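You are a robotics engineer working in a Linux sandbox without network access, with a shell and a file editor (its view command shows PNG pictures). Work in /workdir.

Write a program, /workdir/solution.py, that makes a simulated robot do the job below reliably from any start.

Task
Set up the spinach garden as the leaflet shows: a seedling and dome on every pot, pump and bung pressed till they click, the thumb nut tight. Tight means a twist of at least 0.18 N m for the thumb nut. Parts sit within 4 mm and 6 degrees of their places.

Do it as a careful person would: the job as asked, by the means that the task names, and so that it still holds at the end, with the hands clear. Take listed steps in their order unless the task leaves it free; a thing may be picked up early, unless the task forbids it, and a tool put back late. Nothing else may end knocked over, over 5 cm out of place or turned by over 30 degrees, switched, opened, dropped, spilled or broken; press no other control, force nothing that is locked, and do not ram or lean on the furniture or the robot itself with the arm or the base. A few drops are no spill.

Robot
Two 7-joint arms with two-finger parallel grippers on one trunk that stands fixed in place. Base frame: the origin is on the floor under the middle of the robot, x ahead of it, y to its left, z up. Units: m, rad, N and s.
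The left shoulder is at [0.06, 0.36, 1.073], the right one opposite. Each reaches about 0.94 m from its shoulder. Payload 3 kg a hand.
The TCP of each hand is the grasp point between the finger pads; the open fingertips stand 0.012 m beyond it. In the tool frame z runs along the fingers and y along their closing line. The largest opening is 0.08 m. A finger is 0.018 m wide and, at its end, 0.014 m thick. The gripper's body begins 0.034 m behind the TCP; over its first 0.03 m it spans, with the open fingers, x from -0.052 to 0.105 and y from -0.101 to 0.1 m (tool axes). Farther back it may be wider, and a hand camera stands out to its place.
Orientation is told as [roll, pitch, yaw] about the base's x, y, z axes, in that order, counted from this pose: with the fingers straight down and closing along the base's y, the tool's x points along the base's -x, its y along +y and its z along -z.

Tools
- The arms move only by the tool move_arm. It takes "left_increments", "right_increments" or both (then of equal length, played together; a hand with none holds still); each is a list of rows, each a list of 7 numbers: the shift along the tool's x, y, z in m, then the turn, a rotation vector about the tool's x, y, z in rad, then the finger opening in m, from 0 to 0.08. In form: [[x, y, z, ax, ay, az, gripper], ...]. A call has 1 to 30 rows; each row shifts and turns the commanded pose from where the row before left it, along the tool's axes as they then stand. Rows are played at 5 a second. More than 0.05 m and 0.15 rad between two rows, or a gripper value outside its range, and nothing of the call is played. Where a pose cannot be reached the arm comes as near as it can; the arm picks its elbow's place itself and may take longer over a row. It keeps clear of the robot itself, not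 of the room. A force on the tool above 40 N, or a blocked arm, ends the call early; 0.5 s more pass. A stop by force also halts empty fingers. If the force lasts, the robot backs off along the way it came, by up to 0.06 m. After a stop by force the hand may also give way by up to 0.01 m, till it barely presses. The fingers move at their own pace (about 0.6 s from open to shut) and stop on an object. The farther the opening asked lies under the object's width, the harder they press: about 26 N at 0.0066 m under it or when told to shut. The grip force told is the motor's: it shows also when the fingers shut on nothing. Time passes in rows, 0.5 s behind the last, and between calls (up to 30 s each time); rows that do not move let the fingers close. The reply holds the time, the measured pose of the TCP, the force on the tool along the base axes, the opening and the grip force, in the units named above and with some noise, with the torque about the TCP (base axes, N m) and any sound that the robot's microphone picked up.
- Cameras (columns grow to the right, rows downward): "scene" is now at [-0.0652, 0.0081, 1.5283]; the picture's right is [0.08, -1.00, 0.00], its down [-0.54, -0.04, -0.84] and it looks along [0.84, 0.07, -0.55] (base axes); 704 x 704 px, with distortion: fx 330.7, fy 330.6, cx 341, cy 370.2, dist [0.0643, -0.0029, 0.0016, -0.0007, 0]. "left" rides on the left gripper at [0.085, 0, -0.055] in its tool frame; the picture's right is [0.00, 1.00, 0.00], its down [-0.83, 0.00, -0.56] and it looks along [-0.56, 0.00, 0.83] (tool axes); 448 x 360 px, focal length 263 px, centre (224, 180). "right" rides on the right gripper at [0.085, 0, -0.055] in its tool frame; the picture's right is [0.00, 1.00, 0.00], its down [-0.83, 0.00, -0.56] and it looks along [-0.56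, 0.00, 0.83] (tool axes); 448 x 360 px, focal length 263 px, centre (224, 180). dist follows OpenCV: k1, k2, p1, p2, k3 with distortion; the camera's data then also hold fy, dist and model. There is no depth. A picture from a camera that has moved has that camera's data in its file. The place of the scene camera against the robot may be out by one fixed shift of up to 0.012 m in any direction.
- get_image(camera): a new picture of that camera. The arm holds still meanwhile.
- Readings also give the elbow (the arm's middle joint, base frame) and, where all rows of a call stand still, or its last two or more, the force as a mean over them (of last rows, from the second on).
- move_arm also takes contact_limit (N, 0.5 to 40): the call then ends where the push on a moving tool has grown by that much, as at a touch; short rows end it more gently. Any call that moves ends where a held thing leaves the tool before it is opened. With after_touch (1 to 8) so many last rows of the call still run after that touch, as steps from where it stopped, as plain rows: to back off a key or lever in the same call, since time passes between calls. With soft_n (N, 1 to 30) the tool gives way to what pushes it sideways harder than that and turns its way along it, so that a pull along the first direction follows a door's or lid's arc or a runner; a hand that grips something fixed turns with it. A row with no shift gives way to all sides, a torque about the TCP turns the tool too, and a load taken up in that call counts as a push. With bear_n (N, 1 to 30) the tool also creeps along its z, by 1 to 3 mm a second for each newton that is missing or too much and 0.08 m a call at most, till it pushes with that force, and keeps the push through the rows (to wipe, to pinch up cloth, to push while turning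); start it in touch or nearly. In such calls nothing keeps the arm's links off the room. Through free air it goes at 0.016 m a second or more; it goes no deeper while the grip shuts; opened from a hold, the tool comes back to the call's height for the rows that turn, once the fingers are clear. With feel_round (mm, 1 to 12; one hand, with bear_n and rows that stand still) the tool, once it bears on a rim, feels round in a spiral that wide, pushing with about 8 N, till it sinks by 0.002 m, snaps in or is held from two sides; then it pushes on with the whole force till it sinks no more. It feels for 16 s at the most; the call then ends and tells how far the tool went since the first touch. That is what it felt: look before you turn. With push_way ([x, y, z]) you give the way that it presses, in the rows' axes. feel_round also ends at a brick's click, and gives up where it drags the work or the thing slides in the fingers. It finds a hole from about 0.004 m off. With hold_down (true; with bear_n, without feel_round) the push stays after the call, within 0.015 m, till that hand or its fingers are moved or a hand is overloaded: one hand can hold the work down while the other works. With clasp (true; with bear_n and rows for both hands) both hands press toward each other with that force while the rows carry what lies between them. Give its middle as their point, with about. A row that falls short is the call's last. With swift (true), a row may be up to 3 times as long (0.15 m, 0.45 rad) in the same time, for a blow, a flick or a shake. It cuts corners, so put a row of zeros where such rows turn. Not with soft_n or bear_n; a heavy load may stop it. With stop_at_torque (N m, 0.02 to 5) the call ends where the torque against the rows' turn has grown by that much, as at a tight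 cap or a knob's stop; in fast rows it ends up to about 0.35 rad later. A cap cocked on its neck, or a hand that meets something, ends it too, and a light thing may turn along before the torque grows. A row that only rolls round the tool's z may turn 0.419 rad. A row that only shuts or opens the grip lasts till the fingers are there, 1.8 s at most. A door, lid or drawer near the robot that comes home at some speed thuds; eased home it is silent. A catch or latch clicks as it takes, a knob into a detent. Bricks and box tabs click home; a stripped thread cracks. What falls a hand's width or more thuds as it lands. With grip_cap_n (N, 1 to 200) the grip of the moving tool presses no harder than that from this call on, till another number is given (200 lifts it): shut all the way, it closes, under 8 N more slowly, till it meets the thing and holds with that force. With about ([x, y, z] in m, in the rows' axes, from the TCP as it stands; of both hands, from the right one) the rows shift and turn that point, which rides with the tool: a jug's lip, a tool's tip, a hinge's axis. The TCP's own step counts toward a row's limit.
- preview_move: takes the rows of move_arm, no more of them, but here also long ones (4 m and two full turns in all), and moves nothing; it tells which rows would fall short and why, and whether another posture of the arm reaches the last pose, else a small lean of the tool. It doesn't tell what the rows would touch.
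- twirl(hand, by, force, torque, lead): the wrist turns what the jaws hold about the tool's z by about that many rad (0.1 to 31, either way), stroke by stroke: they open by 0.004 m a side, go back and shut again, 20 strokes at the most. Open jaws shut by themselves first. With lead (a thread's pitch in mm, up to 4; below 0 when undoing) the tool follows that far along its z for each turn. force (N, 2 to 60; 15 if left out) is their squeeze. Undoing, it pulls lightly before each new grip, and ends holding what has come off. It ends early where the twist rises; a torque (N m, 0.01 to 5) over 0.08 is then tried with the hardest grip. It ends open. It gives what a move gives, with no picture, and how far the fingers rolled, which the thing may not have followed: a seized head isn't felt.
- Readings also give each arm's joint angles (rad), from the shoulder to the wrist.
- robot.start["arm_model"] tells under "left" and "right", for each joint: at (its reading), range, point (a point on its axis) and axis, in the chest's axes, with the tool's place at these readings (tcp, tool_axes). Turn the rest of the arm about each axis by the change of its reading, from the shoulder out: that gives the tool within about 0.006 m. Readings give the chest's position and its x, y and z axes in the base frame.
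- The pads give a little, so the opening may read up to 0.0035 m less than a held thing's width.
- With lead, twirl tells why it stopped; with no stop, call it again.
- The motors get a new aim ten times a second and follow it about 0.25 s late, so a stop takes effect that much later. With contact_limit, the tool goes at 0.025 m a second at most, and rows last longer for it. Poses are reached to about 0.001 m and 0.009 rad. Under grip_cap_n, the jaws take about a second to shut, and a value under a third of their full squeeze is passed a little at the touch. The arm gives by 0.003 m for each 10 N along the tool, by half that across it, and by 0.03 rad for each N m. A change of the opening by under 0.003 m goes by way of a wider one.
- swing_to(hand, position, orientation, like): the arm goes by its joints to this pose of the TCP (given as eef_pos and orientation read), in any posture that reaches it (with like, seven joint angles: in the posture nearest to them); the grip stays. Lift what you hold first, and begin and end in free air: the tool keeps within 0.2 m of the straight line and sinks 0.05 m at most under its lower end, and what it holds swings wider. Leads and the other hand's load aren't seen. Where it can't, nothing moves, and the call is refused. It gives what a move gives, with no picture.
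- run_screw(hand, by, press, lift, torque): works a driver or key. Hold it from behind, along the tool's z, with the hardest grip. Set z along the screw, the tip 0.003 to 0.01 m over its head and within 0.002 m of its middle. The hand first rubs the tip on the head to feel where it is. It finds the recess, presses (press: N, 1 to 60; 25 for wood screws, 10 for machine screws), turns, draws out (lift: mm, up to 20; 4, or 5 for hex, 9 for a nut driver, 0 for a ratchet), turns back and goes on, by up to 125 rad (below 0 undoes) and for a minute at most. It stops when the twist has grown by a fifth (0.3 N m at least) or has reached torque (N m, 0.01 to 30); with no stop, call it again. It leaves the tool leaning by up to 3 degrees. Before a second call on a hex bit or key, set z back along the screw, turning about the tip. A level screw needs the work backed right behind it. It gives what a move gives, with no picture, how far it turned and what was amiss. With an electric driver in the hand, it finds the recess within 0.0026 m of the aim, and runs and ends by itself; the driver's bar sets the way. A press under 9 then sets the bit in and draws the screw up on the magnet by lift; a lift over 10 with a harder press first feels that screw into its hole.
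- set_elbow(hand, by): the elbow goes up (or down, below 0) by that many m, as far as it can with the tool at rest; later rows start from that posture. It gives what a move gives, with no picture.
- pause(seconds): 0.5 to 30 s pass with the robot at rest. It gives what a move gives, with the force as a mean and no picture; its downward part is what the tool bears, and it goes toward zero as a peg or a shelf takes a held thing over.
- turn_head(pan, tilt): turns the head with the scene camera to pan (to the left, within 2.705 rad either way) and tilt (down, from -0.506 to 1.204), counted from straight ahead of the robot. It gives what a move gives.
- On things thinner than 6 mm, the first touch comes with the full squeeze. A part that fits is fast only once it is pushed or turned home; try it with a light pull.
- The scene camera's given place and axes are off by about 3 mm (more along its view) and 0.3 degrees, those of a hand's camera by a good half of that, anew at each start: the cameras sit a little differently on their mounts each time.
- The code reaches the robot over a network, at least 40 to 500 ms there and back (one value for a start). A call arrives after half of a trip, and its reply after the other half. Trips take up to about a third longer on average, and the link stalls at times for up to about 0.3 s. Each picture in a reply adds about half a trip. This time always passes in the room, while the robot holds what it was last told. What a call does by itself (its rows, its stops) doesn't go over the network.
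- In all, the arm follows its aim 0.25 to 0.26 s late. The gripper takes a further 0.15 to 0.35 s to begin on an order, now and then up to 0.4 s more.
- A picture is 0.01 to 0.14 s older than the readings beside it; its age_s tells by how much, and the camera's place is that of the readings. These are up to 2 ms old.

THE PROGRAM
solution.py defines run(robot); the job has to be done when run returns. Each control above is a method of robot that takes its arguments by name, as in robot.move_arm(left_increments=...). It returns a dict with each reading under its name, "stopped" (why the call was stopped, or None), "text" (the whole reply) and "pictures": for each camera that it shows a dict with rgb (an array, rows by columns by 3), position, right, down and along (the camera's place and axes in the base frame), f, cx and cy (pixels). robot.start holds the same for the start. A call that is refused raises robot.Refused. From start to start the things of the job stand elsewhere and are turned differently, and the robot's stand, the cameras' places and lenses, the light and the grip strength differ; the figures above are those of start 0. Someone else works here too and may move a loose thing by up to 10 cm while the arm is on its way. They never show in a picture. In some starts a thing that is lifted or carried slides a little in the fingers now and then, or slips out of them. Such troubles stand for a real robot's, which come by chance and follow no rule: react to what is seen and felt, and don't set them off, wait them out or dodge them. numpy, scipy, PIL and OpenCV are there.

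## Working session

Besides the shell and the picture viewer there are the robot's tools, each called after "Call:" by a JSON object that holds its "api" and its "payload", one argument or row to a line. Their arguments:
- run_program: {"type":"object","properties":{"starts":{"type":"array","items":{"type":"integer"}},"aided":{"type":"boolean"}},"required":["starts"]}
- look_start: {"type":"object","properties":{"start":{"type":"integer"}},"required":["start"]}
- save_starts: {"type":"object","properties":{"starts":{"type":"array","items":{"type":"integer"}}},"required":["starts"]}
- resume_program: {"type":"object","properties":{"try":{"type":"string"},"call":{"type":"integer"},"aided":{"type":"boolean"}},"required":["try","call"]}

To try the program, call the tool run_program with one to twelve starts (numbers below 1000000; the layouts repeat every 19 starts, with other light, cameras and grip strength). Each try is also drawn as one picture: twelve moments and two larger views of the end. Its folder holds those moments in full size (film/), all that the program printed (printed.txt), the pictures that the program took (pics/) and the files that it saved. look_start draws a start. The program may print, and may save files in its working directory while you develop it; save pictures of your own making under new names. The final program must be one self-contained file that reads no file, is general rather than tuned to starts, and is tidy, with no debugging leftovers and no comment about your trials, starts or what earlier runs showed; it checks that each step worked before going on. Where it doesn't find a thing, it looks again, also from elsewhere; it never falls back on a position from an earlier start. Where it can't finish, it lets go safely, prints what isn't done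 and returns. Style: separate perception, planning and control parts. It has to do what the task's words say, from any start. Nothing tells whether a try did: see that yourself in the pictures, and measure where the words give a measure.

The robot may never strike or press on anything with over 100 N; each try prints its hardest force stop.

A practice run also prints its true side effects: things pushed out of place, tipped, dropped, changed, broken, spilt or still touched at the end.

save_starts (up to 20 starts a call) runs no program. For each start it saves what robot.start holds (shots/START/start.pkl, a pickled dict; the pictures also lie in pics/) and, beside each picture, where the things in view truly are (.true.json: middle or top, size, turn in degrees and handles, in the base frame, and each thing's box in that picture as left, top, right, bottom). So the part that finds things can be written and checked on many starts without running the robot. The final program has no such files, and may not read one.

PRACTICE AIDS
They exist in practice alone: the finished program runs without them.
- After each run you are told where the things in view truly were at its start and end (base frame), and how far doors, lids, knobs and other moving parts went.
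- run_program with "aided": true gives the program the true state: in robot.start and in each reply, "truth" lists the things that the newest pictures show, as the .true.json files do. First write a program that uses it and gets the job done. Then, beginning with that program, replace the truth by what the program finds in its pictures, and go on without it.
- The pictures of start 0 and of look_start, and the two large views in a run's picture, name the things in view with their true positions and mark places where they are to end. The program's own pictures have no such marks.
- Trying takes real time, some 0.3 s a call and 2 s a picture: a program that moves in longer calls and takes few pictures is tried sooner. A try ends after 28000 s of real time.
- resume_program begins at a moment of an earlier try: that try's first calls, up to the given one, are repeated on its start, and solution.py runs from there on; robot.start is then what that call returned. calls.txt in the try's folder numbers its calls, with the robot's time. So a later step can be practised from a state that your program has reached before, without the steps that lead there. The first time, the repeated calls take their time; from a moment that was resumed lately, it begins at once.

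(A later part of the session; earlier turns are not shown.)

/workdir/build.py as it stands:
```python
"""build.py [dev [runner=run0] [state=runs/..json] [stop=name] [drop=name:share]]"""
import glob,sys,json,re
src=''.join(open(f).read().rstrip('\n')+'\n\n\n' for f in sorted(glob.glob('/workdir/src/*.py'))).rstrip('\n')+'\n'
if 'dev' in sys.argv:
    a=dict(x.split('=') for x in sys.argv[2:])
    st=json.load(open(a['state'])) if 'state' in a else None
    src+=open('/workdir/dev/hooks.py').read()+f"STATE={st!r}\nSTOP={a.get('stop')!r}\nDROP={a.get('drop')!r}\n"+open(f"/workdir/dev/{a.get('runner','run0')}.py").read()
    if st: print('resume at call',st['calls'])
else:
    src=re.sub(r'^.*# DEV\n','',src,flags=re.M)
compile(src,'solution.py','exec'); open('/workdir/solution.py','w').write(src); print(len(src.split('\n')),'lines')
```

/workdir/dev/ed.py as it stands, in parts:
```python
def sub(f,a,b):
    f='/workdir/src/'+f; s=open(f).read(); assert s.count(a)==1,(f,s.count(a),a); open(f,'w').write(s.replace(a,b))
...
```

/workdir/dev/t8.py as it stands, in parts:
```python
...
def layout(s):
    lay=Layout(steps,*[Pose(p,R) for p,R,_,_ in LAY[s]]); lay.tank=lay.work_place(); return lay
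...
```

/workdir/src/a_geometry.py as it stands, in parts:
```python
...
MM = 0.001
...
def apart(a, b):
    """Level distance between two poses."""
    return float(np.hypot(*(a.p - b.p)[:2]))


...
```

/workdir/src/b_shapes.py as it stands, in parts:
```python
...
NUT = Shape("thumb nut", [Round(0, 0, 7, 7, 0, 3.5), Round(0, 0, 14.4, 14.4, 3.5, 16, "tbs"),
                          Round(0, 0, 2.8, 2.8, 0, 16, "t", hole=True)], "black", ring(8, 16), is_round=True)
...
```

```bash
cd /workdir; cat src/f_job.py
```

```text
# =============================================================================
# Control: the job
# =============================================================================

ATTEMPTS = 8                # for each part
SPARE_STEPS = 6             # parts that may have to be fitted a second time
NUT_PITCH, NUT_TWIST = 1 * MM, 0.26
NUT_STROKE = (2.2, -1.3)    # headings between which the hand turns the nut


class Job:
    """The steps of the work, each with its checks."""

    def __init__(self, robot):
        self.robot = robot
        self.arms = {side: Arm(robot, side) for side in SHOULDERS}
        self.steps = leaflet_steps()
        self.layout = None
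        self.begin(None)

    def begin(self, step):
        self.step = step            # the step in hand
        self.grasp = None           # how its part was taken
        self.grip = None            # pose of the held part in the tool frame
        self.imprint = None         # how it looked there
        self.failed = []            # grasps of it that did not work
        self.overviews = []         # views in which it was found after it had gone astray
        self.mistaken = []          # poses at which it turned out not to be
        self.last_held = None       # where the hand was when something last went wrong

    # --- Moving about ---

    def surroundings(self, arm):
        """Relief of all that an arm has to keep clear of, the other hand included."""
        others = [(hand_shape(WIDE_OPEN), other.pose) for other in self.arms.values() if other is not arm]
        return self.layout.relief(self.step if arm.held_width else None, others)

    def travel(self, arm, goal, opening=None):
        """Goes to a pose clear of all that is known; at the end by feel, if it is narrow there."""
        span = self.grasp.opening if arm.held_width else opening or arm.opening
        relief, load, floor = self.surroundings(arm), np.zeros((0, 3)), max(arm.aim.p[2], goal.p[2])
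        if arm.held_width:
            load = self.grip @ self.step.shape.skin(4 * MM)
            floor = TABLE + TRAY_LEVEL + self.step.handling.top + TIP + 3 * MM
        way = plan_way(arm.side, arm.aim, goal, hand_points(span), load, relief, floor)
        if way[-1].p[2] > goal.p[2] + 0.01 and relief.crowding(goal, span)[0]:
            arm.move(*way, opening=opening, rest=1)
            if arm.descend((goal.p[2], 5 * MM)):
                raise Trouble("the hand met something")
            arm.play(arm.still(2))
        else:
            arm.move(*way, goal, opening=opening, rest=2)

    def park(self, arm):
        place = self.layout.parking(arm.side)
        if np.linalg.norm(place.p - arm.pose.p) > 0.01:
            self.travel(arm, place, WIDE_OPEN)

    # --- Finding things ---

    def find_base(self, arm, shape, guess, turn):
        """Pose of the tank, the tray or the deck at the start; if it is not plain, from other viewpoints too."""
        view = View(self.robot.start["pictures"][arm.side], arm.width, arm.mount)
        for offset in (0.0, 0.1, -0.1, None):
            found = search(view, shape, guess, 0.18, turn)
            if found and found[0].merit > SURE:
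                return found[0].pose
            if offset is not None:
                arm.move(tool_pose((0.58, guess.p[1] + offset, TABLE + 0.33)), rest=2)
                view = arm.look()
        raise Trouble(f"the {shape.name} is not to be seen")

    def survey(self):
        """Finds the tank, the tray and the deck."""
        for side, arm in self.arms.items():
            arm.mount = mount_from_fingers(self.robot.start["pictures"][side], arm.width) or Pose()
        self.layout = Layout(self.steps,
                             self.find_base(self.arms["left"], TANK, upright(0.8, 0, TABLE), 0.6),
                             self.find_base(self.arms["right"], TRAY, upright(0.66, -0.3, TABLE + TRAY_LEVEL), 0.3),
                             self.find_base(self.arms["left"], DECK, upright(0.72, 0.3, TABLE + DECK_LEVEL), 0.35))

    def overview(self, arm, middle, yaw):
        """A view from high up, or None if the arm cannot get there."""
        tool = viewpoint(arm.side, (*middle[:2], TABLE + 0.02 + 0.06 * self.layout.has(POST)), 0.36, yaw)
        if not can_reach(arm.side, tool) or any(self.surroundings(arm).crowding(tool, WIDE_OPEN)):
            return None
        self.travel(arm, tool, WIDE_OPEN)
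        return arm.look()

    def hunt(self, step):
        """Looks from several sides for a part that is not where it was thought to be, standing or fallen."""
        arm, layout, shape = self.arms[step.handling.side], self.layout, step.shape
        last, relief, covers = layout.loose[step], layout.relief(but=step), layout.things(but=step)
        self.mistaken += [last] * bool(self.overviews)

        def credible(pose):
            taken = [(other, 5 * MM) for other in self.mistaken] + [(other, 20 * MM) for kind, other in covers if kind is shape]
            return (all(np.linalg.norm(pose @ shape.middle - other @ shape.middle) > room for other, room in taken)
                    and plan_grasp(step, pose, relief) is not None)

        middles = [(last.p + (self.last_held or last).p) / 2, layout.tank.p, layout.home(step).p]
        views, poses = [], []
        for middle, yaw in itertools.product(middles, (0.0, QUARTER, -1.2)):
            view = self.overview(arm, middle, yaw)
            if view is None:
                continue
            views.insert(0, view)
            for attitude, turn in attitudes(shape, False) + attitudes(shape, True) * (len(views) > 1):
                guess = Pose(middle, rotation(z=layout.home(step).yaw) @ attitude).at_height(TABLE + 0.02)
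                found = search(view, shape, guess, 0.18, turn, covers, relief)
                found = [sighting for sighting in found if sighting.match > 0.3 and credible(sighting.pose)]
                poses += [sighting.pose for sighting in found]
                if found and found[0].merit > 0.8:
                    break
            found = sorted((fit_fallen(views, shape, pose, covers) for pose in poses), key=lambda sighting: -sighting.merit)
            found = [sighting for sighting in found[:10] if credible(sighting.pose)]
            poses = [sighting.pose for sighting in found]
            if found and found[0].merit > (0.85, 0.7, SURE)[min(len(views), 3) - 1]:
                layout.loose[step], self.overviews = poses[0], views
                return
        raise Trouble("it is nowhere to be seen")

    def update_tank(self, view, covers=(), doubt=0.0):
        """Finds the tank anew; returns how far it was off. A change within the view's doubt is not believed."""
        layout = self.layout
        before, shape, covers = layout.tank, layout.tank_shape(), layout.parts(but=self.step) + list(covers)
        seen = locate(view, shape, before, covers, plain=1.0)
        if seen.match < 0.7:
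            seen = max([seen] + search(view, shape, before, 0.12, 0.6), key=lambda sighting: sighting.merit)
        if seen.match < SURE:
            raise Trouble("the tank is not to be seen")
        change = apart(before, seen.pose) + 0.1 * abs(seen.pose.yaw - before.yaw)
        if change > doubt:
            layout.tank = seen.pose
        return change

    # --- The tank ---

    def pull_tank(self):
        """Draws the tank within reach, with the open fingers behind its front wall."""
        arm, layout = self.arms["left"], self.layout

        def hook(tank, x, z):
            return tool_pose(tank @ (x, 0, z), tank.yaw, lean)

        goal = layout.work_place()
        for _ in range(4):
            lean = lean_to_reach("left", layout.tank @ (-0.04, 0, 0.07), layout.tank.yaw)
            arm.move(hook(layout.tank, -0.04, 0.125), opening=WIDE_OPEN)
            if self.update_tank(arm.look()) < 0.005:
                break
        start = layout.tank
        arm.move(hook(start, -0.04, 0.095))
        if arm.descend((TABLE + 0.068, 0.004)):
            raise Trouble("the fingers met something over the tank")
        way = [upright(*(start.p + share * (goal.p - start.p)), start.yaw + turn * wrap(goal.yaw - start.yaw))
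               for share, turn in ((0, 0), (0.5, 0.8), (1, 1))]
        arm.move(*[hook(tank, -0.054, 0.068) for tank in way], step=0.012)
        arm.move(hook(goal, -0.04, 0.068), hook(goal, -0.04, 0.125), viewpoint("left", goal @ (0, 0, 0.076), 0.24))
        layout.tank = goal
        self.update_tank(arm.look())
        self.park(arm)

    # --- Picking up and setting down ---

    def approach(self, step):
        """Brings the open fingers over a loose part; returns the grasp, planned on a picture from there."""
        how, layout = step.handling, self.layout
        arm, relief, covers = self.arms[how.side], layout.relief(but=step), layout.things(but=step)
        for _ in range(6):
            part = layout.loose[step]
            planned = plan_grasp(step, part, relief, self.failed)
            if planned is None:
                raise Trouble("it is out of reach")
            opening = WIDE_OPEN if step.shape in (DECK, LAMP) else planned.opening
            hover = planned.tool.moved(z=max(headroom(step, part), 0.045 + TIP - how.point[2]) + 0.02)
            hover = hover.at_height(max(hover.p[2], relief.clear_height(hover, hand_points(opening)) + WAY_MARGIN))
            try:
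                self.travel(arm, hover, opening)
            except Trouble:
                self.failed.append(planned)
                raise
            view = arm.look()
            seen = locate(view, step.shape, part, covers)
            if self.overviews:
                freely = fit_fallen([view, *self.overviews], step.shape, part, covers)
                seen = seen if seen.match > max(freely.match, 0.8) or seen.match < 0.35 else freely
            if seen.match < SURE:
                self.hunt(step)
                continue
            layout.loose[step] = seen.pose
            grasp = plan_grasp(step, seen.pose, relief, self.failed)
            if grasp and apart(grasp.tool, hover) < 0.012 and turn_between(grasp.tool, hover) < 0.15:
                return grasp
        raise Trouble("it could not be found for sure")

    def take_hold(self, step):
        how, layout = step.handling, self.layout
        arm, grasp = self.arms[how.side], self.approach(step)
        part, tool = layout.loose[step], grasp.tool
        self.grasp, self.overviews = grasp, []
        clear = max(tool.p[2] + headroom(step, part), layout.relief(but=step).clear_height(tool, hand_points(grasp.opening)))
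        arm.move(tool.at_height(clear + 0.008), opening=grasp.opening, step=0.02)
        if arm.descend((tool.p[2], 0.004)) and arm.pose.p[2] > tool.p[2] + 0.002:
            self.failed.append(grasp)
            raise Trouble("the fingers met something beside it")
        for _ in range(3):
            if arm.pose.p[2] < tool.p[2] - 0.9 * MM:
                arm.rise(arm.aim.p[2] + MM)
        arm.grasp(grasp.width, how.squeeze)
        self.grip = squared_grip(how, grasp.point, arm.pose, part)
        self.imprint = Imprint(arm.look(), step.shape, self.grip, layout.things(but=step))

    def check_grip(self, arm, view):
        """Follows a part that has slid in the fingers; True if it has."""
        narrower = arm.width < arm.held_width - 2.5 * MM
        if self.imprint.holds(view) and not narrower:
            return False
        grip = slid_grip(view, self.step.shape, self.grip, 0.3 if narrower else SURE)
        if grip is None and narrower:
            raise Trouble("it has slid in the fingers")
        if grip is not None:
            self.grip, self.imprint, arm.held_width = grip, Imprint(view, self.step.shape, grip), arm.width
        return grip is not None

    def holding(self, place, height):
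        """Tool pose that holds the part a height over a place."""
        return place.moved(z=height) @ self.grip.inverse()

    def release(self, step, place):
        """Opens the fingers and draws back."""
        arm = self.arms[step.handling.side]
        arm.set_fingers(self.grasp.opening)
        self.layout.loose[step], self.last_held = place, None
        arm.rise(arm.aim.p[2] + headroom(step, place) + 0.03)

    def set_down(self, step):
        """Puts the held part on a free place, from where it can be taken with a better grip."""
        arm = self.arms[step.handling.side]
        place = plan_setting_down(step, self.grip, self.grasp.opening, self.layout.loose[step].R, self.layout)
        self.travel(arm, self.holding(place, 0.045 if step.shape is POST else 0.025))
        floor = self.holding(place, 0).p[2]
        if not arm.descend((floor + 0.012, 3 * MM), (floor - 0.008, MM), limit=2):
            raise Trouble("it did not touch down")
        self.failed = []
        self.release(step, place)

    # --- Setting in ---

    def find_lamp(self, view, covers=()):
        """Sighting of the lamp on the post, where it has some play."""
        tank = self.layout.tank
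        pivot = tank @ self.steps[-1].seat
        guess = (tank @ self.steps[-2].seat).nudged(np.array([-0.002, 0, 0, 0, -0.025, 0]), pivot)
        return fit(view, LAMP, guess, ON_TENON, pivot, covers, reaches=(8, 5, 3, 2, 1.5))

    def pot_offset(self, view, step, held):
        """How far the pot under a seedling or dome stands off the middle of its hole."""
        pot = next(other for other in self.steps if other.shape is POT and other.number == step.number)
        seat = self.layout.tank @ pot.seat
        seen = fit(view, POT, seat, covers=self.layout.things(but=pot) + held)
        return seen.pose.p - seat.p if seen.match > SURE and apart(seen.pose, seat) < 3 * MM else np.zeros(3)

    def seating(self, step):
        """The seat, turned to suit the grip, and whether the hand has room and reach there."""
        seat, relief = self.layout.tank @ step.seat, self.layout.relief(but=step)
        return plan_seating(step.handling, seat, self.grip, self.grasp.opening, relief)

    def carry(self, step):
        """Brings the held part over its seat, and returns the seat as seen from there."""
        how = step.handling
        arm = self.arms[how.side]
        for _ in range(5):
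            seat = self.seating(step)[0]
            self.travel(arm, self.holding(seat, how.hover))
            view = arm.look()
            if self.check_grip(arm, view):
                continue
            held = [(step.shape, view.tool @ self.grip)]
            if step.shape is NUT:
                lamp = self.find_lamp(view, held)
                if lamp.match > 0.4:
                    return Pose(lamp.pose @ (*np.array(LAMP_HOLE) * MM, 0), seat.R).at_height(seat.p[2])
            tank_view, doubt = (self.arms["right"].look(), 0.004) if how.side == "left" else (view, 0.0)
            if self.update_tank(tank_view, held, doubt) < 0.005:
                seat = self.seating(step)[0]
                return seat.moved(*self.pot_offset(view, step, held)) if step.shape in (SEEDLING, DOME) else seat
        raise Trouble("it does not come to rest over its place")

    def press_home(self, step, floor):
        """Lowers the held part till it touches, and presses on where that is due; True if it is home."""
        how = step.handling
        arm, clicks = self.arms[how.side], step.shape in (PUMP, BUNG)
        touched = arm.descend((floor + how.entry + 0.003, 3 * MM), (floor + how.entry - 0.003, MM),
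                              (floor + 0.003, 3 * MM), (floor - 0.005, MM))
        print("gap", step.name, round((arm.pose.p[2] - floor) * 1000, 1))  # DEV
        entered = 2 * MM < arm.pose.p[2] - floor < how.entry - 2.5 * MM and step.shape is not NUT
        if not arm.clicked if clicks else entered:
            touched = arm.descend((floor - 0.010, MM), limit=15 if clicks else 5)
            print("pressed", step.name, round((arm.pose.p[2] - floor) * 1000, 1))  # DEV
        if clicks:
            return arm.clicked
        if not touched and not arm.descend((floor - 0.012, MM)):
            raise Trouble("nothing bears it in its place")
        return arm.pose.p[2] - floor < (8 * MM if step.shape is NUT else max(2.5 * MM, how.entry / 4))

    def insert(self, step, seat):
        """Lowers the held part into its place, trying round about if it lands on the rim."""
        how = step.handling
        arm, misses, bias = self.arms[how.side], [], np.zeros(2)
        for _ in range(14):
            wanted = next_offset(misses, how.play)
            seated = self.holding(seat.moved(*(wanted - bias)), 0)
            arm.move(seated.moved(z=how.entry + 0.012), step=0.02)
            if self.press_home(step, seated.p[2]):
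                return
            missed = (arm.pose @ self.grip.p - seat.p)[:2]
            print("missed", np.round(missed * 1000, 1), np.round(wanted * 1000, 1))  # DEV
            bias += 0.6 * (missed - wanted)
            arm.rise(seated.p[2] + how.entry + 0.012)
            misses = [] if self.check_grip(arm, arm.look()) else misses + [missed]
        raise Trouble("it does not go in")

    def turn_stroke(self, arm):
        """Turns the held nut as far as the wrist goes, slowly once the twist rises; True if it gets tight."""
        free = True
        while (left := heading(arm.pose) - NUT_STROKE[1]) > 0.1:
            if free:
                arm.roll(left, 0.15, NUT_PITCH, stop_at_torque=0.1)
                free = not arm.stopped
            else:
                arm.roll(0.08, 0.04, NUT_PITCH)
            if (twist := arm.twist) > NUT_TWIST:
                arm.play(arm.still(2))
                if twist + arm.twist > 2 * NUT_TWIST:
                    return True
        return False

    def tighten(self, step, seat):
        """Screws the nut down stroke by stroke till it is tight; if it binds on the way, it is turned back a little."""
        arm, first = self.arms["right"], NUT_STROKE[0]
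        axis = (seat.p + (self.layout.tank @ step.seat).p) / 2 + (0, 0, step.handling.point[2])
        gap, binds = (arm.pose @ self.grip.p)[2] - seat.p[2], 0
        for _ in range(24):
            start = heading(arm.pose)
            tight = self.turn_stroke(arm)
            gap = max(0.0, gap - NUT_PITCH * (start - heading(arm.pose)) / (2 * np.pi))
            if tight:
                print("tight", round(gap * 1000, 1), round(arm.twist, 2))  # DEV
                if gap < 3 * MM or binds == 2:
                    self.square_lamp(arm)
                    return
                binds += 1
                arm.roll(heading(arm.pose) - first, 0.15, NUT_PITCH)
                continue
            arm.set_fingers(step.handling.opening)
            arm.roll(heading(arm.pose) - first, 0.4)
            arm.move(tool_pose(axis + (0, 0, gap), first), rest=2)
            arm.grasp(step.handling.width)
        raise Trouble("it does not get tight")

    def square_lamp(self, arm):
        """Turns post and lamp back within their play, too lightly to undo the nut with which they have turned along."""
        angle = 0.05
        for _ in range(6):
            arm.roll(-angle, 0.02)
            view = arm.look()
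            lamp = self.find_lamp(view, [(NUT, upright(*(view.tool.p - (0, 0, 0.017))))])
            angle = min(self.layout.tank.yaw - lamp.pose.yaw, 0.03)
            if lamp.match < SURE or angle < 0.008 or arm.twist < -0.07:
                return

    def sits(self, view, step, seat):
        """Whether a view shows a part on its seat."""
        covers = self.layout.things(but=step)
        seen = self.find_lamp(view, covers) if step.shape is LAMP else fit(view, step.shape, seat, covers=covers)
        print("seen", step.name, np.round((seen.pose.p - seat.p) * 1000, 1), round(np.degrees(seen.pose.tilt), 1), round(seen.match, 2), round(seen.in_view, 2))  # DEV
        return seen.match > 0.5 and apart(seen.pose, seat) < 5 * MM

    def let_go(self, step, seat):
        """Lets go of a part in its seat, and looks whether it sits."""
        how, layout = step.handling, self.layout
        arm = self.arms[how.side]
        self.release(step, seat)
        if step.shape is PUMP:
            self.park(arm)
        if not self.sits(arm.look(), step, seat):
            raise Trouble("it does not sit in its place")
        if step.shape in (PUMP, BUNG) and not arm.clicked:
            raise Trouble("it came loose again")
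        del layout.loose[step]
        layout.fitted.append(step)
        if how.side == "left" or step.shape in (POST, NUT):
            self.park(arm)

    def fit_part(self, step):
        """Takes a part from wherever it is to its seat; False if it first had to be set down for a better grip."""
        how, layout = step.handling, self.layout
        arm = self.arms[how.side]
        self.take_hold(step)
        part, seat = layout.loose[step], layout.tank @ step.seat
        if apart(part, seat) < 4 * MM and part.tilt < 0.06 and part.p[2] < seat.p[2] + how.entry:
            seat = part.at_height(seat.p[2])
            home = step.shape is NUT or self.press_home(step, self.holding(seat, 0).p[2])
        else:
            home = False
        if not home:
            floor = arm.aim.p[2]
            arm.rise(floor + (0.04 if step.shape is POST else 0.015), step=0.008)
            if arm.width < arm.held_width - 2.5 * MM:
                arm.descend((floor - 2 * MM, 2 * MM), limit=2)
                self.release(step, part)
                raise Trouble("it slid in the fingers as it was lifted")
            if not self.seating(step)[1] or (part.tilt > 0.03 and step.shape in (DECK, LAMP)):
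                self.set_down(step)
                return False
            seat = self.carry(step)
            self.insert(step, seat)
        if step.shape is NUT:
            self.tighten(step, seat)
        self.let_go(step, seat)
        return True

    # --- The whole job ---

    def free_hand(self, step):
        """Sets down what the hand holds, or else opens it and draws it back."""
        arm = self.arms[step.handling.side]
        self.last_held = arm.pose
        if arm.held_width:
            arm.rise(arm.aim.p[2] + 0.02)
            self.set_down(step)
            return
        try:
            arm.move(arm.aim.at_height(max(arm.aim.p[2] + 0.03, TABLE + 0.16)),
                     opening=max(arm.opening, step.handling.opening))
        except Trouble:
            self.park(arm)

    def complete(self, step):
        """Fits a part, starting anew when something goes wrong; returns whether all went smoothly."""
        self.begin(step)
        arm, layout = self.arms[step.handling.side], self.layout
        arm.clicked, last = False, None
        for attempt in range(ATTEMPTS):
            try:
                if last:
                    would_not_go_in = arm.held_width
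                    self.free_hand(step)
                    if would_not_go_in and not self.review():
                        return True
                last = None
                if not layout.has(DECK) and layout.tank_is_astray():
                    self.park(self.arms["right"])
                    self.pull_tank()
                if self.fit_part(step):
                    return attempt == 0
            except Trouble as trouble:
                print("TROUBLE", step.name, trouble)  # DEV
                last = trouble
        raise last or Trouble("no grip of it suits its place")

    def review(self):
        """Looks over the uppermost fitted parts; True if all sit. The others are to be fitted anew."""
        arm, layout = self.arms["right"], self.layout
        doubtful = layout.uppermost()
        if not doubtful:
            return True
        self.park(self.arms["left"])
        for tool in layout.review_poses():
            if doubtful:
                self.travel(arm, tool, WIDE_OPEN)
                view = arm.look()
                self.update_tank(view, doubt=2 * MM)
                doubtful = [step for step in doubtful if not self.sits(view, step, layout.tank @ step.seat)]
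        for step in doubtful:
            print("TROUBLE review", step.name)  # DEV
            layout.fitted.remove(step)
            layout.loose[step] = layout.tank @ step.seat
        self.park(arm)
        return not doubtful

    def undone(self):
        return [step for step in self.steps if not self.layout or step not in self.layout.fitted]

    def work(self):
        self.survey()
        self.pull_tank()
        for _ in range(len(self.steps) + SPARE_STEPS):
            if not self.undone():
                return
            smooth = self.complete(self.undone()[0])
            if not smooth or not self.undone() or self.undone()[0].shape is POST:
                self.review()
        raise Trouble("parts do not stay in their places")

    def give_up(self):
        """Leaves no part in the air and no hand on the work."""
        for arm in self.arms.values():
            with contextlib.suppress(Trouble, self.robot.Refused):
                if arm.held_width:
                    self.set_down(self.step)
            with contextlib.suppress(Trouble, self.robot.Refused):
                if arm.held_width:
                    arm.descend((TABLE + TIP, 4 * MM), limit=2)
                arm.set_fingers(min(arm.width + 0.015, WIDE_OPEN))
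                arm.rise(max(arm.aim.p[2], TABLE + 0.2) + 0.04)


def run(robot):
    job = Job(robot)
    try:
        job.work()
    except (Trouble, robot.Refused) as trouble:
        job.give_up()
        print(f"Stopped{' at the ' + job.step.name if job.step else ''}: {trouble}.")
        print("Not done:", ", ".join(step.name for step in job.undone()) or "the last check")
    else:
        print("The garden is set up.")
```

```bash
cd /workdir; cat dev/hooks.py dev/run0.py dev/ed.py dev/sum.sh dev/log.sh dev/show.py; ls runs; ls runs/030_start104
```

```text
# ============================ DEV HOOKS (never in the final file) ============================
import json as _json, time as _time, pickle as _pickle, traceback as _tb
np.set_printoptions(suppress=True, linewidth=200)
_S = dict(calls=0, views=0, robot=None)
def _fmt(p): return f"{np.round(p.p*1000,1)} y{np.degrees(p.yaw):.1f} t{np.degrees(p.tilt):.1f}"
class _Robot:
    def __init__(s, r): s._r = r; s.start = r.start; s.Refused = r.Refused
    def __getattr__(s, n):
        f = getattr(s._r, n)
        def g(**k):
            r = f(**k); _S['calls'] += 1
            if 'left the tool' in str(r.get('stopped')): _S['slip'] = 1
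            if n == 'get_image':
                if r.get('truth'): _truth(r, 1)
                _S['pic'] = r['pictures'][k['camera']]; _S['cam'] = k['camera']; return r
            h = k.get('hand') or ('left' if 'left_increments' in k else 'right')
            o = {a: (np.round(b, 2).tolist() if a == 'push_way' else b) for a, b in k.items() if 'incr' not in a and a != 'hand'}
            nrows = len(k.get(h + '_increments', []))
            extra = [l for l in r['text'].split('\n') if not l.startswith(('time:', 'left_', 'right_', 'chest', 'head', 'left joints', 'right joints')) and l.strip()]
            print(f"  #{_S['calls']} t{r['time']} {h[0]} {n if n!='move_arm' else nrows} {o or ''} p{np.round(np.array(r[h+'_eef_pos'])*1000,1).tolist()} o{r[h+'_orientation']} F{r.get(h+'_mean force', r[h+'_wrist_force'])} M{r[h+'_moment']} w{r[h+'_gripper_width']*1000:.1f}/{r[h+'_gripper_force']} ey{r[h+'_elbow'][1]:.2f}", extra or '')
            return r
        return g
_look = Arm.look
def _look2(self):
    v = _look(self); v.tag = f"v{_S['calls']:03d}{self.side[0]}"; v.items = {}
    d = {k: (x.tolist() if hasattr(x, 'tolist') else x) for k, x in _S['pic'].items() if k != 'rgb'}
    d.update(opening=self.width, mount=[self.mount.p.tolist(), self.mount.R.tolist()], reading=[self.pose.p.tolist(), self.pose.R.tolist()], fits=[])
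    v.meta = d
    cv2.imwrite(v.tag + '.png', v.rgb[:, :, ::-1]); _json.dump(d, open(v.tag + '.json', 'w'))
    print(f"  #{_S['calls']} look {v.tag} tool-reading {np.round((v.tool.p-self.pose.p)*1000,2)} {np.round(rotation_vector(v.tool.R@self.pose.R.T)*1000,1)}")
    return v
Arm.look = _look2
def _log(kind, view, shape, guess, s):
    print(f"    {kind} {shape.name}: {_fmt(s.pose)} d{np.round((s.pose.p-guess.p)*1000,1)} m{s.match:.2f} v{s.in_view:.2f}")
    if hasattr(view, 'meta'):
        view.meta['fits'].append([shape.name, s.pose.p.tolist(), s.pose.R.tolist(), s.match, kind, guess.p.tolist(), guess.R.tolist()])
        _json.dump(view.meta, open(view.tag + '.json', 'w'))
_fit, _search = fit, search
def fit(view, shape, pose, *a, **k):
    s = _fit(view, shape, pose, *a, **k)
    if not _S.get('in') and not k.get('also'): _log('fit', view, shape, pose, s)
    return s
def search(view, shape, guess, radius, *a, **k):
    _S['in'] = True; t = _time.process_time()
    try: S = _search(view, shape, guess, radius, *a, **k)
    finally: _S['in'] = False
    if S: _log(f'search r{radius*1000:.0f} {_time.process_time()-t:.1f}s', view, shape, guess, S[0])
    else: print('    search', shape.name, radius, 'nothing')
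    return S
def _truth(r, odd=0):
    t = r.get('truth') or []
    for x in t.get('things', []) if isinstance(t, dict) else t:
        if not odd or x['tilt'] > 3 or (_S.get('thumb nut') and x['name'].split()[-1] in ('nut', 'head', 'post', 'tank')): print('   TRUE', x['name'], x['centre'], x['yaw'], x['tilt'])
def _enc(o):
    if isinstance(o, Pose): return {'P': [o.p.tolist(), o.R.tolist()]}
    if isinstance(o, Step): return {'S': o.name}
    if isinstance(o, Layout): return {'L': _enc(vars(o))}
    if isinstance(o, (list, tuple)): return [_enc(x) for x in o]
    if isinstance(o, dict): return {'D': [[_enc(k), _enc(v)] for k, v in o.items()]}
    if isinstance(o, (np.floating, np.bool_)): return o.item()
    return o
def _dec(o, steps):
    if isinstance(o, list): return [_dec(x, steps) for x in o]
    if isinstance(o, dict):
        if 'P' in o: return Pose(o['P'][0], np.array(o['P'][1]))
        if 'S' in o: return next(s for s in steps if s.name == o['S'])
        if 'L' in o:
            l = Layout.__new__(Layout); vars(l).update(_dec(o['L'], steps)); return l
        return {_dec(k, steps): _dec(v, steps) for k, v in o['D']}
    return o
def _save(job, name):
    st = {k: _enc(v) for k, v in vars(job).items() if k not in ('robot', 'arms', 'steps', 'imprint', 'overviews', 'failed', 'mistaken', 'grasp') and not callable(v)}
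    st['arms'] = {h: [_enc(a.mount), a.opening, a.held_width] for h, a in job.arms.items()}; st['calls'] = _S['calls']
    _json.dump(st, open(f"state_{name.replace(' ', '')}.json", 'w')); print(f"== {name} (after call {_S['calls']})")
def _restore(job, st):
    for k, v in st.items():
        if k == 'arms':
            for h, (m, o, w) in v.items(): a = job.arms[h]; a.mount = _dec(m, job.steps); a.opening = o; a.held_width = w
        elif k == 'calls': _S['calls'] = v
        else: setattr(job, k, _dec(v, job.steps))

_ff = fit_fallen
def fit_fallen(views, shape, pose, covers):
    _S['in'] = True
    try: s = _ff(views, shape, pose, covers)
    finally: _S['in'] = False
    if s.merit > .5: _log(f'fallen{len(views)}', views[0], shape, pose, s)
    return s
_print, _notes = print, []
def print(*a, **k):
    t = ' '.join(map(str, a))
    if t.startswith(('TROUBLE', 'ALL DONE', 'Stopped', 'CRASH', 'tight', 'STOPPED')): _notes.append(t.replace('TROUBLE ', '')[-300:] + f" #{_S['calls']}")
    _print(*a, **k)
class _Stop(Exception): pass
_complete, _review, _travel, _work = Job.complete, Job.review, Job.travel, Job.work
def _c(job, step):
    _save(job, step.name if step.name not in _S else step.name + 'again'); _S[step.name] = 1
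    if step.name == STOP: raise _Stop()
    return _complete(job, step)
def _r(job):
    print(f"== review (after call {_S['calls']})"); return _review(job)
_drops = dict((d.split(':')[0], float(d.split(':')[1])) for d in DROP.split(',')) if DROP else {}
def _t(job, arm, goal, opening=None):
    if arm.held_width and job.step.name in _drops:
        share = _drops.pop(job.step.name)
        way = plan_way(arm.side, arm.aim, goal, hand_points(job.grasp.opening), job.grip @ job.step.shape.skin(4*MM), job.surroundings(arm), TABLE + TRAY_LEVEL + job.step.handling.top + TIP + 3*MM)
        way = way[:1 + int(share % 1 * len(way))]; at, rows = arm.aim, []
        if share > 1: way = [w.moved(z=.03 * int(share)) for w in way]
        for g in way: at, rows = g, rows + rows_between(at, g, arm.opening, .04)
        for r in rows[-3:]: r[6] = job.grasp.opening
        arm.held_width = None; arm.opening = job.grasp.opening; arm.play(rows + arm.still(2)); _S['slip'] = 1
        raise Trouble('DROPPED on purpose')
    _travel(job, arm, goal, opening)
Job.complete, Job.review, Job.travel = _c, _r, _t
def _w(job):
    if STATE:
        _restore(job, STATE); job.survey = lambda: None
        def once(): del job.pull_tank
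        job.pull_tank = once
    try: _work(job)
    except _Stop: print('STOPPED as asked'); return
    except Exception:
        print('FAILED', _tb.format_exc()[-400:])
        for a in job.arms.values(): a.look()
        _truth(job.robot._r.get_image(camera='scene'), 1)
        raise
    print('ALL DONE')
Job.work = _w
_run = run
def run(robot):
    try: _run(_Robot(robot))
    except Exception: print('CRASH', _tb.format_exc()[-600:])
    _print('='*2100); _print('; '.join(_notes)[-1200:])
def sub(f,a,b):
    f='/workdir/src/'+f; s=open(f).read(); assert s.count(a)==1,(f,s.count(a),a); open(f,'w').write(s.replace(a,b))
def between(f,a,b,new):
    f='/workdir/src/'+f; s=open(f).read(); i=s.index(a); j=s.index(b,i) if b else len(s); open(f,'w').write(s[:i]+new+s[j:])
#!/bin/bash
# sum.sh RUNPREFIX : troubles, misses, slides per try
for d in /workdir/runs/$1*; do echo "--- $(basename $d)"; awk '/^== /{st=$0; sub(/== /,"",st); sub(/ \(after.*/,"",st)} /^missed/{c[st]++} /^TROUBLE|^FAILED|Trouble:|Error|ALL DONE|TRUE|^tight/{print substr($0,1,120) " " k} /^ *slid /{print st, r, $0, k} /^ *rest /{r=$2} /search r180/{if(st!="") h[st]++} /^ *#[0-9]/{k=$1} END{s=""; for(n in c) s=s n " x" c[n] "; "; t=""; for(n in h) t=t n " x" h[n] "; "; print "misses: " s " hunts: " t " calls " k}' $d/printed.txt | uniq; done
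#!/bin/bash
# log.sh RUN [width] : compact printed.txt
sed -e 's/"stopped in row \([0-9]*\)[^"]*as much as was asked[^"]*"/TOUCH\1/' -e "s/{'contact_limit': \([0-9.]*\)}/L\1/" -e 's/, / /g' -e 's/ ey[-0-9.]*//' -e 's/  */ /g' /workdir/runs/$1*/printed.txt | grep -v ' look v' | cut -c1-${2:-170}
# show.py rundir cols scale tags...  -> tmp/a.png with the logged fits drawn
from load import *
import sys
run=sys.argv[1]; cols=int(sys.argv[2]); sc=float(sys.argv[3]); L=[]
SH={v.name:v for v in list(globals().values()) if isinstance(v,Shape)}
def loadv(f):
    d=pic(f); return d,View(d,d['opening'],Pose(d['mount'][0],np.array(d['mount'][1])))
if __name__=='__main__':
  fs=sorted(glob.glob(f'/workdir/runs/{run}*/v*.json'))
  for f in fs:
    n=int(os.path.basename(f)[1:-6]); ok=not sys.argv[4:]
    for a in sys.argv[4:]:
        lo,_,hi=a.partition('-'); ok|=int(lo)<=n<=int(hi or lo)
    if not ok: continue
    d,v=loadv(f[:-5]); last={}
    for x in d['fits']: last[x[0]]=x
    im=draw(v,[(SH[x[0]],Pose(x[1],np.array(x[2]))) for x in last.values() if x[0] in SH and not os.environ.get('RAW')],sc)
    cv2.putText(im,os.path.basename(f)[:-5],(3,12),0,.45,(0,255,255),1); L.append(im)
  grid(L,cols,'/workdir/tmp/a.png')
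002_start0
003_start0
004_start0
005_start0
006_start0
007_start0
008_start0
009_start0
010_start0
011_start0
012_start0
013_start0
014_start0
015_start0
016_start0
017_start0
018_start0
019_start0
020_start1
020_start2
021_start2
022_start2
023_start1
024_start2
024_start3
024_start4
024_start5
024_start6
024_start7
025_start10
025_start2
025_start3
025_start6
025_start8
025_start9
026_start10
026_start8
027_start100
027_start101
027_start102
027_start103
028_start101
029_start101
030_start104
030_start105
031_start104
calls.txt
film
film.png
pics
printed.txt
solution.py
state_bung.json
state_deck.json
state_dome1.json
state_dome2.json
state_dome3.json
state_dome4.json
state_lamp.json
state_levelstick.json
state_post.json
state_pot1.json
state_pot2.json
state_pot3.json
state_pot4.json
state_pump.json
state_seedling1.json
state_seedling2.json
state_seedling3.json
state_seedling4.json
state_thumbnut.json
v002l.json
v002l.png
v007l.json
v007l.png
v010r.json
v010r.png
v014r.json
v014r.png
v017r.json
v017r.png
v024r.json
v024r.png
v026l.json
v026l.png
v030l.json
v030l.png
v033l.json
v033l.png
v034r.json
v034r.png
v038l.json
v038l.png
v043l.json
v043l.png
v046r.json
v046r.png
v050r.json
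v050r.png
v053r.json
v053r.png
v057r.json
v057r.png
v062r.json
v062r.png
v064r.json
v064r.png
v068r.json
v068r.png
v071r.json
v071r.png
v077r.json
v077r.png
v079r.json
v079r.png
v083r.json
v083r.png
v086r.json
v086r.png
v091r.json
v091r.png
v093r.json
v093r.png
v097r.json
v097r.png
v100r.json
v100r.png
v105r.json
v105r.png
v107r.json
v107r.png
v111r.json
v111r.png
v114r.json
v114r.png
v119r.json
v119r.png
v121r.json
v121r.png
v125r.json
v125r.png
v128r.json
v128r.png
v133r.json
v133r.png
v135r.json
v135r.png
v139r.json
v139r.png
v142r.json
v142r.png
v147r.json
v147r.png
v149r.json
v149r.png
v153r.json
v153r.png
v156r.json
v156r.png
v161r.json
v161r.png
v163r.json
v163r.png
v167r.json
v167r.png
v170r.json
v170r.png
v175r.json
v175r.png
v177r.json
v177r.png
v181r.json
v181r.png
v184r.json
v184r.png
v189r.json
v189r.png
v191r.json
v191r.png
v195r.json
v195r.png
v198r.json
v198r.png
v203r.json
v203r.png
v205r.json
v205r.png
v209r.json
v209r.png
v212r.json
v212r.png
v217r.json
v217r.png
v219r.json
v219r.png
v223r.json
v223r.png
v226r.json
v226r.png
v231r.json
v231r.png
v233r.json
v233r.png
v237r.json
v237r.png
v240r.json
v240r.png
v245r.json
v245r.png
v247r.json
v247r.png
v250r.json
v250r.png
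v254r.json
v254r.png
v257r.json
v257r.png
v262r.json
v262r.png
v265l.json
v265l.png
v269l.json
v269l.png
v272l.json
v272l.png
v273r.json
v273r.png
v277l.json
v277l.png
v282l.json
v282l.png
v285r.json
v285r.png
v289r.json
v289r.png
v292r.json
v292r.png
v296r.json
v296r.png
v368r.json
v368r.png
v372r.json
v372r.png
v375r.json
v375r.png
```

```bash
cd /workdir/dev; cat > e41.py <<'EOF'
from ed import *
sub('f_job.py','''            angle = min(self.layout.tank.yaw - lamp.pose.yaw, 0.03)
''','''            angle = min(self.layout.tank.yaw + LAMP_SPRING - lamp.pose.yaw, 0.03)
''')
sub('f_job.py','''NUT_STROKE = (2.2, -1.3)    # headings between which the hand turns the nut
''','''NUT_STROKE = (2.2, -1.3)    # headings between which the hand turns the nut
LAMP_SPRING = 0.02          # by which the lamp turns back when the nut is let go
''')
sub('f_job.py','''        return seen.match > 0.5 and apart(seen.pose, seat) < 5 * MM
''','''        return seen.match > 0.5 and apart(seen.pose, seat) < (8 * MM if step.shape is NUT else 5 * MM)
''')
EOF
python3 e41.py; cd ..; python3 build.py dev state=runs/030_start104/state_pot1.json "drop=pot 1:0.3,pot 3:0.75,seedling 1:0.25,seedling 2:0.55,seedling 4:0.8,dome 1:0.3,dome 2:0.6,dome 4:0.7" stop=post
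```

```text
resume at call 77
1836 lines
```

Call:
{"api": "resume_program", "payload": {
  "try": "030_start104",
  "call": 77,
  "aided": true
}}

```text
start 104: the program ran to its end; ended at 443 s after 155 calls; force stops 0; side effects: none; picture: runs/032_start104/film.png
truly, at the start (base frame, m): garden tank middle [0.875, 0.02, 0.778], turned -89.0 degrees; planting deck middle [0.683, 0.34, 0.77], turned -100.0 degrees; net pot middle [0.618, -0.163, 0.77], turned -93.0 degrees; spinach seedling middle [0.685, -0.166, 0.781], turned -93.0 degrees; seedling dome middle [0.752, -0.169, 0.773], turned -93.0 degrees; net pot middle [0.614, -0.231, 0.77], turned -93.0 degrees; spinach seedling middle [0.681, -0.234, 0.781], turned -93.0 degrees; seedling dome middle [0.749, -0.237, 0.773], turned -93.0 degrees; net pot middle [0.611, -0.299, 0.77], turned -93.0 degrees; spinach seedling middle [0.678, -0.302, 0.781], turned -93.0 degrees; seedling dome middle [0.746, -0.305, 0.773], turned -93.0 degrees; net pot middle [0.608, -0.367, 0.77], turned -93.0 degrees; spinach seedling middle [0.675, -0.37, 0.781], turned -93.0 degrees; seedling dome middle [0.743, -0.373, 0.773], turned -93.0 degrees; level stick middle [0.82, -0.173, 0.781], turned -93.0 degrees; lamp post middle [0.882, -0.278, 0.85], turned -93.0 degrees
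truly, at the end (base frame, m): garden tank middle [0.66, 0.019, 0.778], turned -93.0 degrees; planting deck middle [0.645, 0.021, 0.82], turned -93.0 degrees; net pot middle [0.669, 0.103, 0.804], turned -95.0 degrees; spinach seedling middle [0.725, -0.108, 0.755], turned 95.0 degrees; seedling dome middle [0.752, -0.169, 0.773], turned -93.0 degrees; net pot middle [0.667, 0.048, 0.804], turned -93.0 degrees; spinach seedling middle [0.681, -0.234, 0.781], turned -93.0 degrees; seedling dome middle [0.749, -0.237, 0.773], turned -93.0 degrees; net pot middle [0.663, -0.009, 0.804], turned -93.0 degrees; spinach seedling middle [0.678, -0.302, 0.781], turned -93.0 degrees; seedling dome middle [0.746, -0.305, 0.773], turned -93.0 degrees; net pot middle [0.661, -0.064, 0.804], turned -93.0 degrees; spinach seedling middle [0.675, -0.37, 0.781], turned -93.0 degrees; seedling dome middle [0.743, -0.373, 0.773], turned -93.0 degrees; level stick middle [0.611, 0.097, 0.797], turned -93.0 degrees; lamp post middle [0.882, -0.278, 0.85], turned -93.0 degrees
============================================================================================================================================================================================================================================================================================================================================================================================================================================================================================================================================================================================================================================================================================================================================================================================================================================================================================================================================================================================================================================================================================================================================================================================================================================================================================================================================================================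=====================================================================================================================================================================================================================================================================================================================================================================================================================================================================================================================================================================================================================
pot 1 DROPPED on purpose #85; pot 3 DROPPED on purpose #131; seedling 1 DROPPED on purpose #175; seedling 1 the right arm did not get where it was sent (out of reach) #183; seedling 1 the right arm did not get where it was sent (out of reach) #185; seedling 1 it could not be found for sure #199; seedling 1 the fingers met something beside it #210; seedling 1 the fingers met something beside it #215; seedling 1 the fingers met something beside it #220; seedling 1 the fingers met something beside it #225; Stopped at the seedling 1: the fingers met something beside it. #231
```

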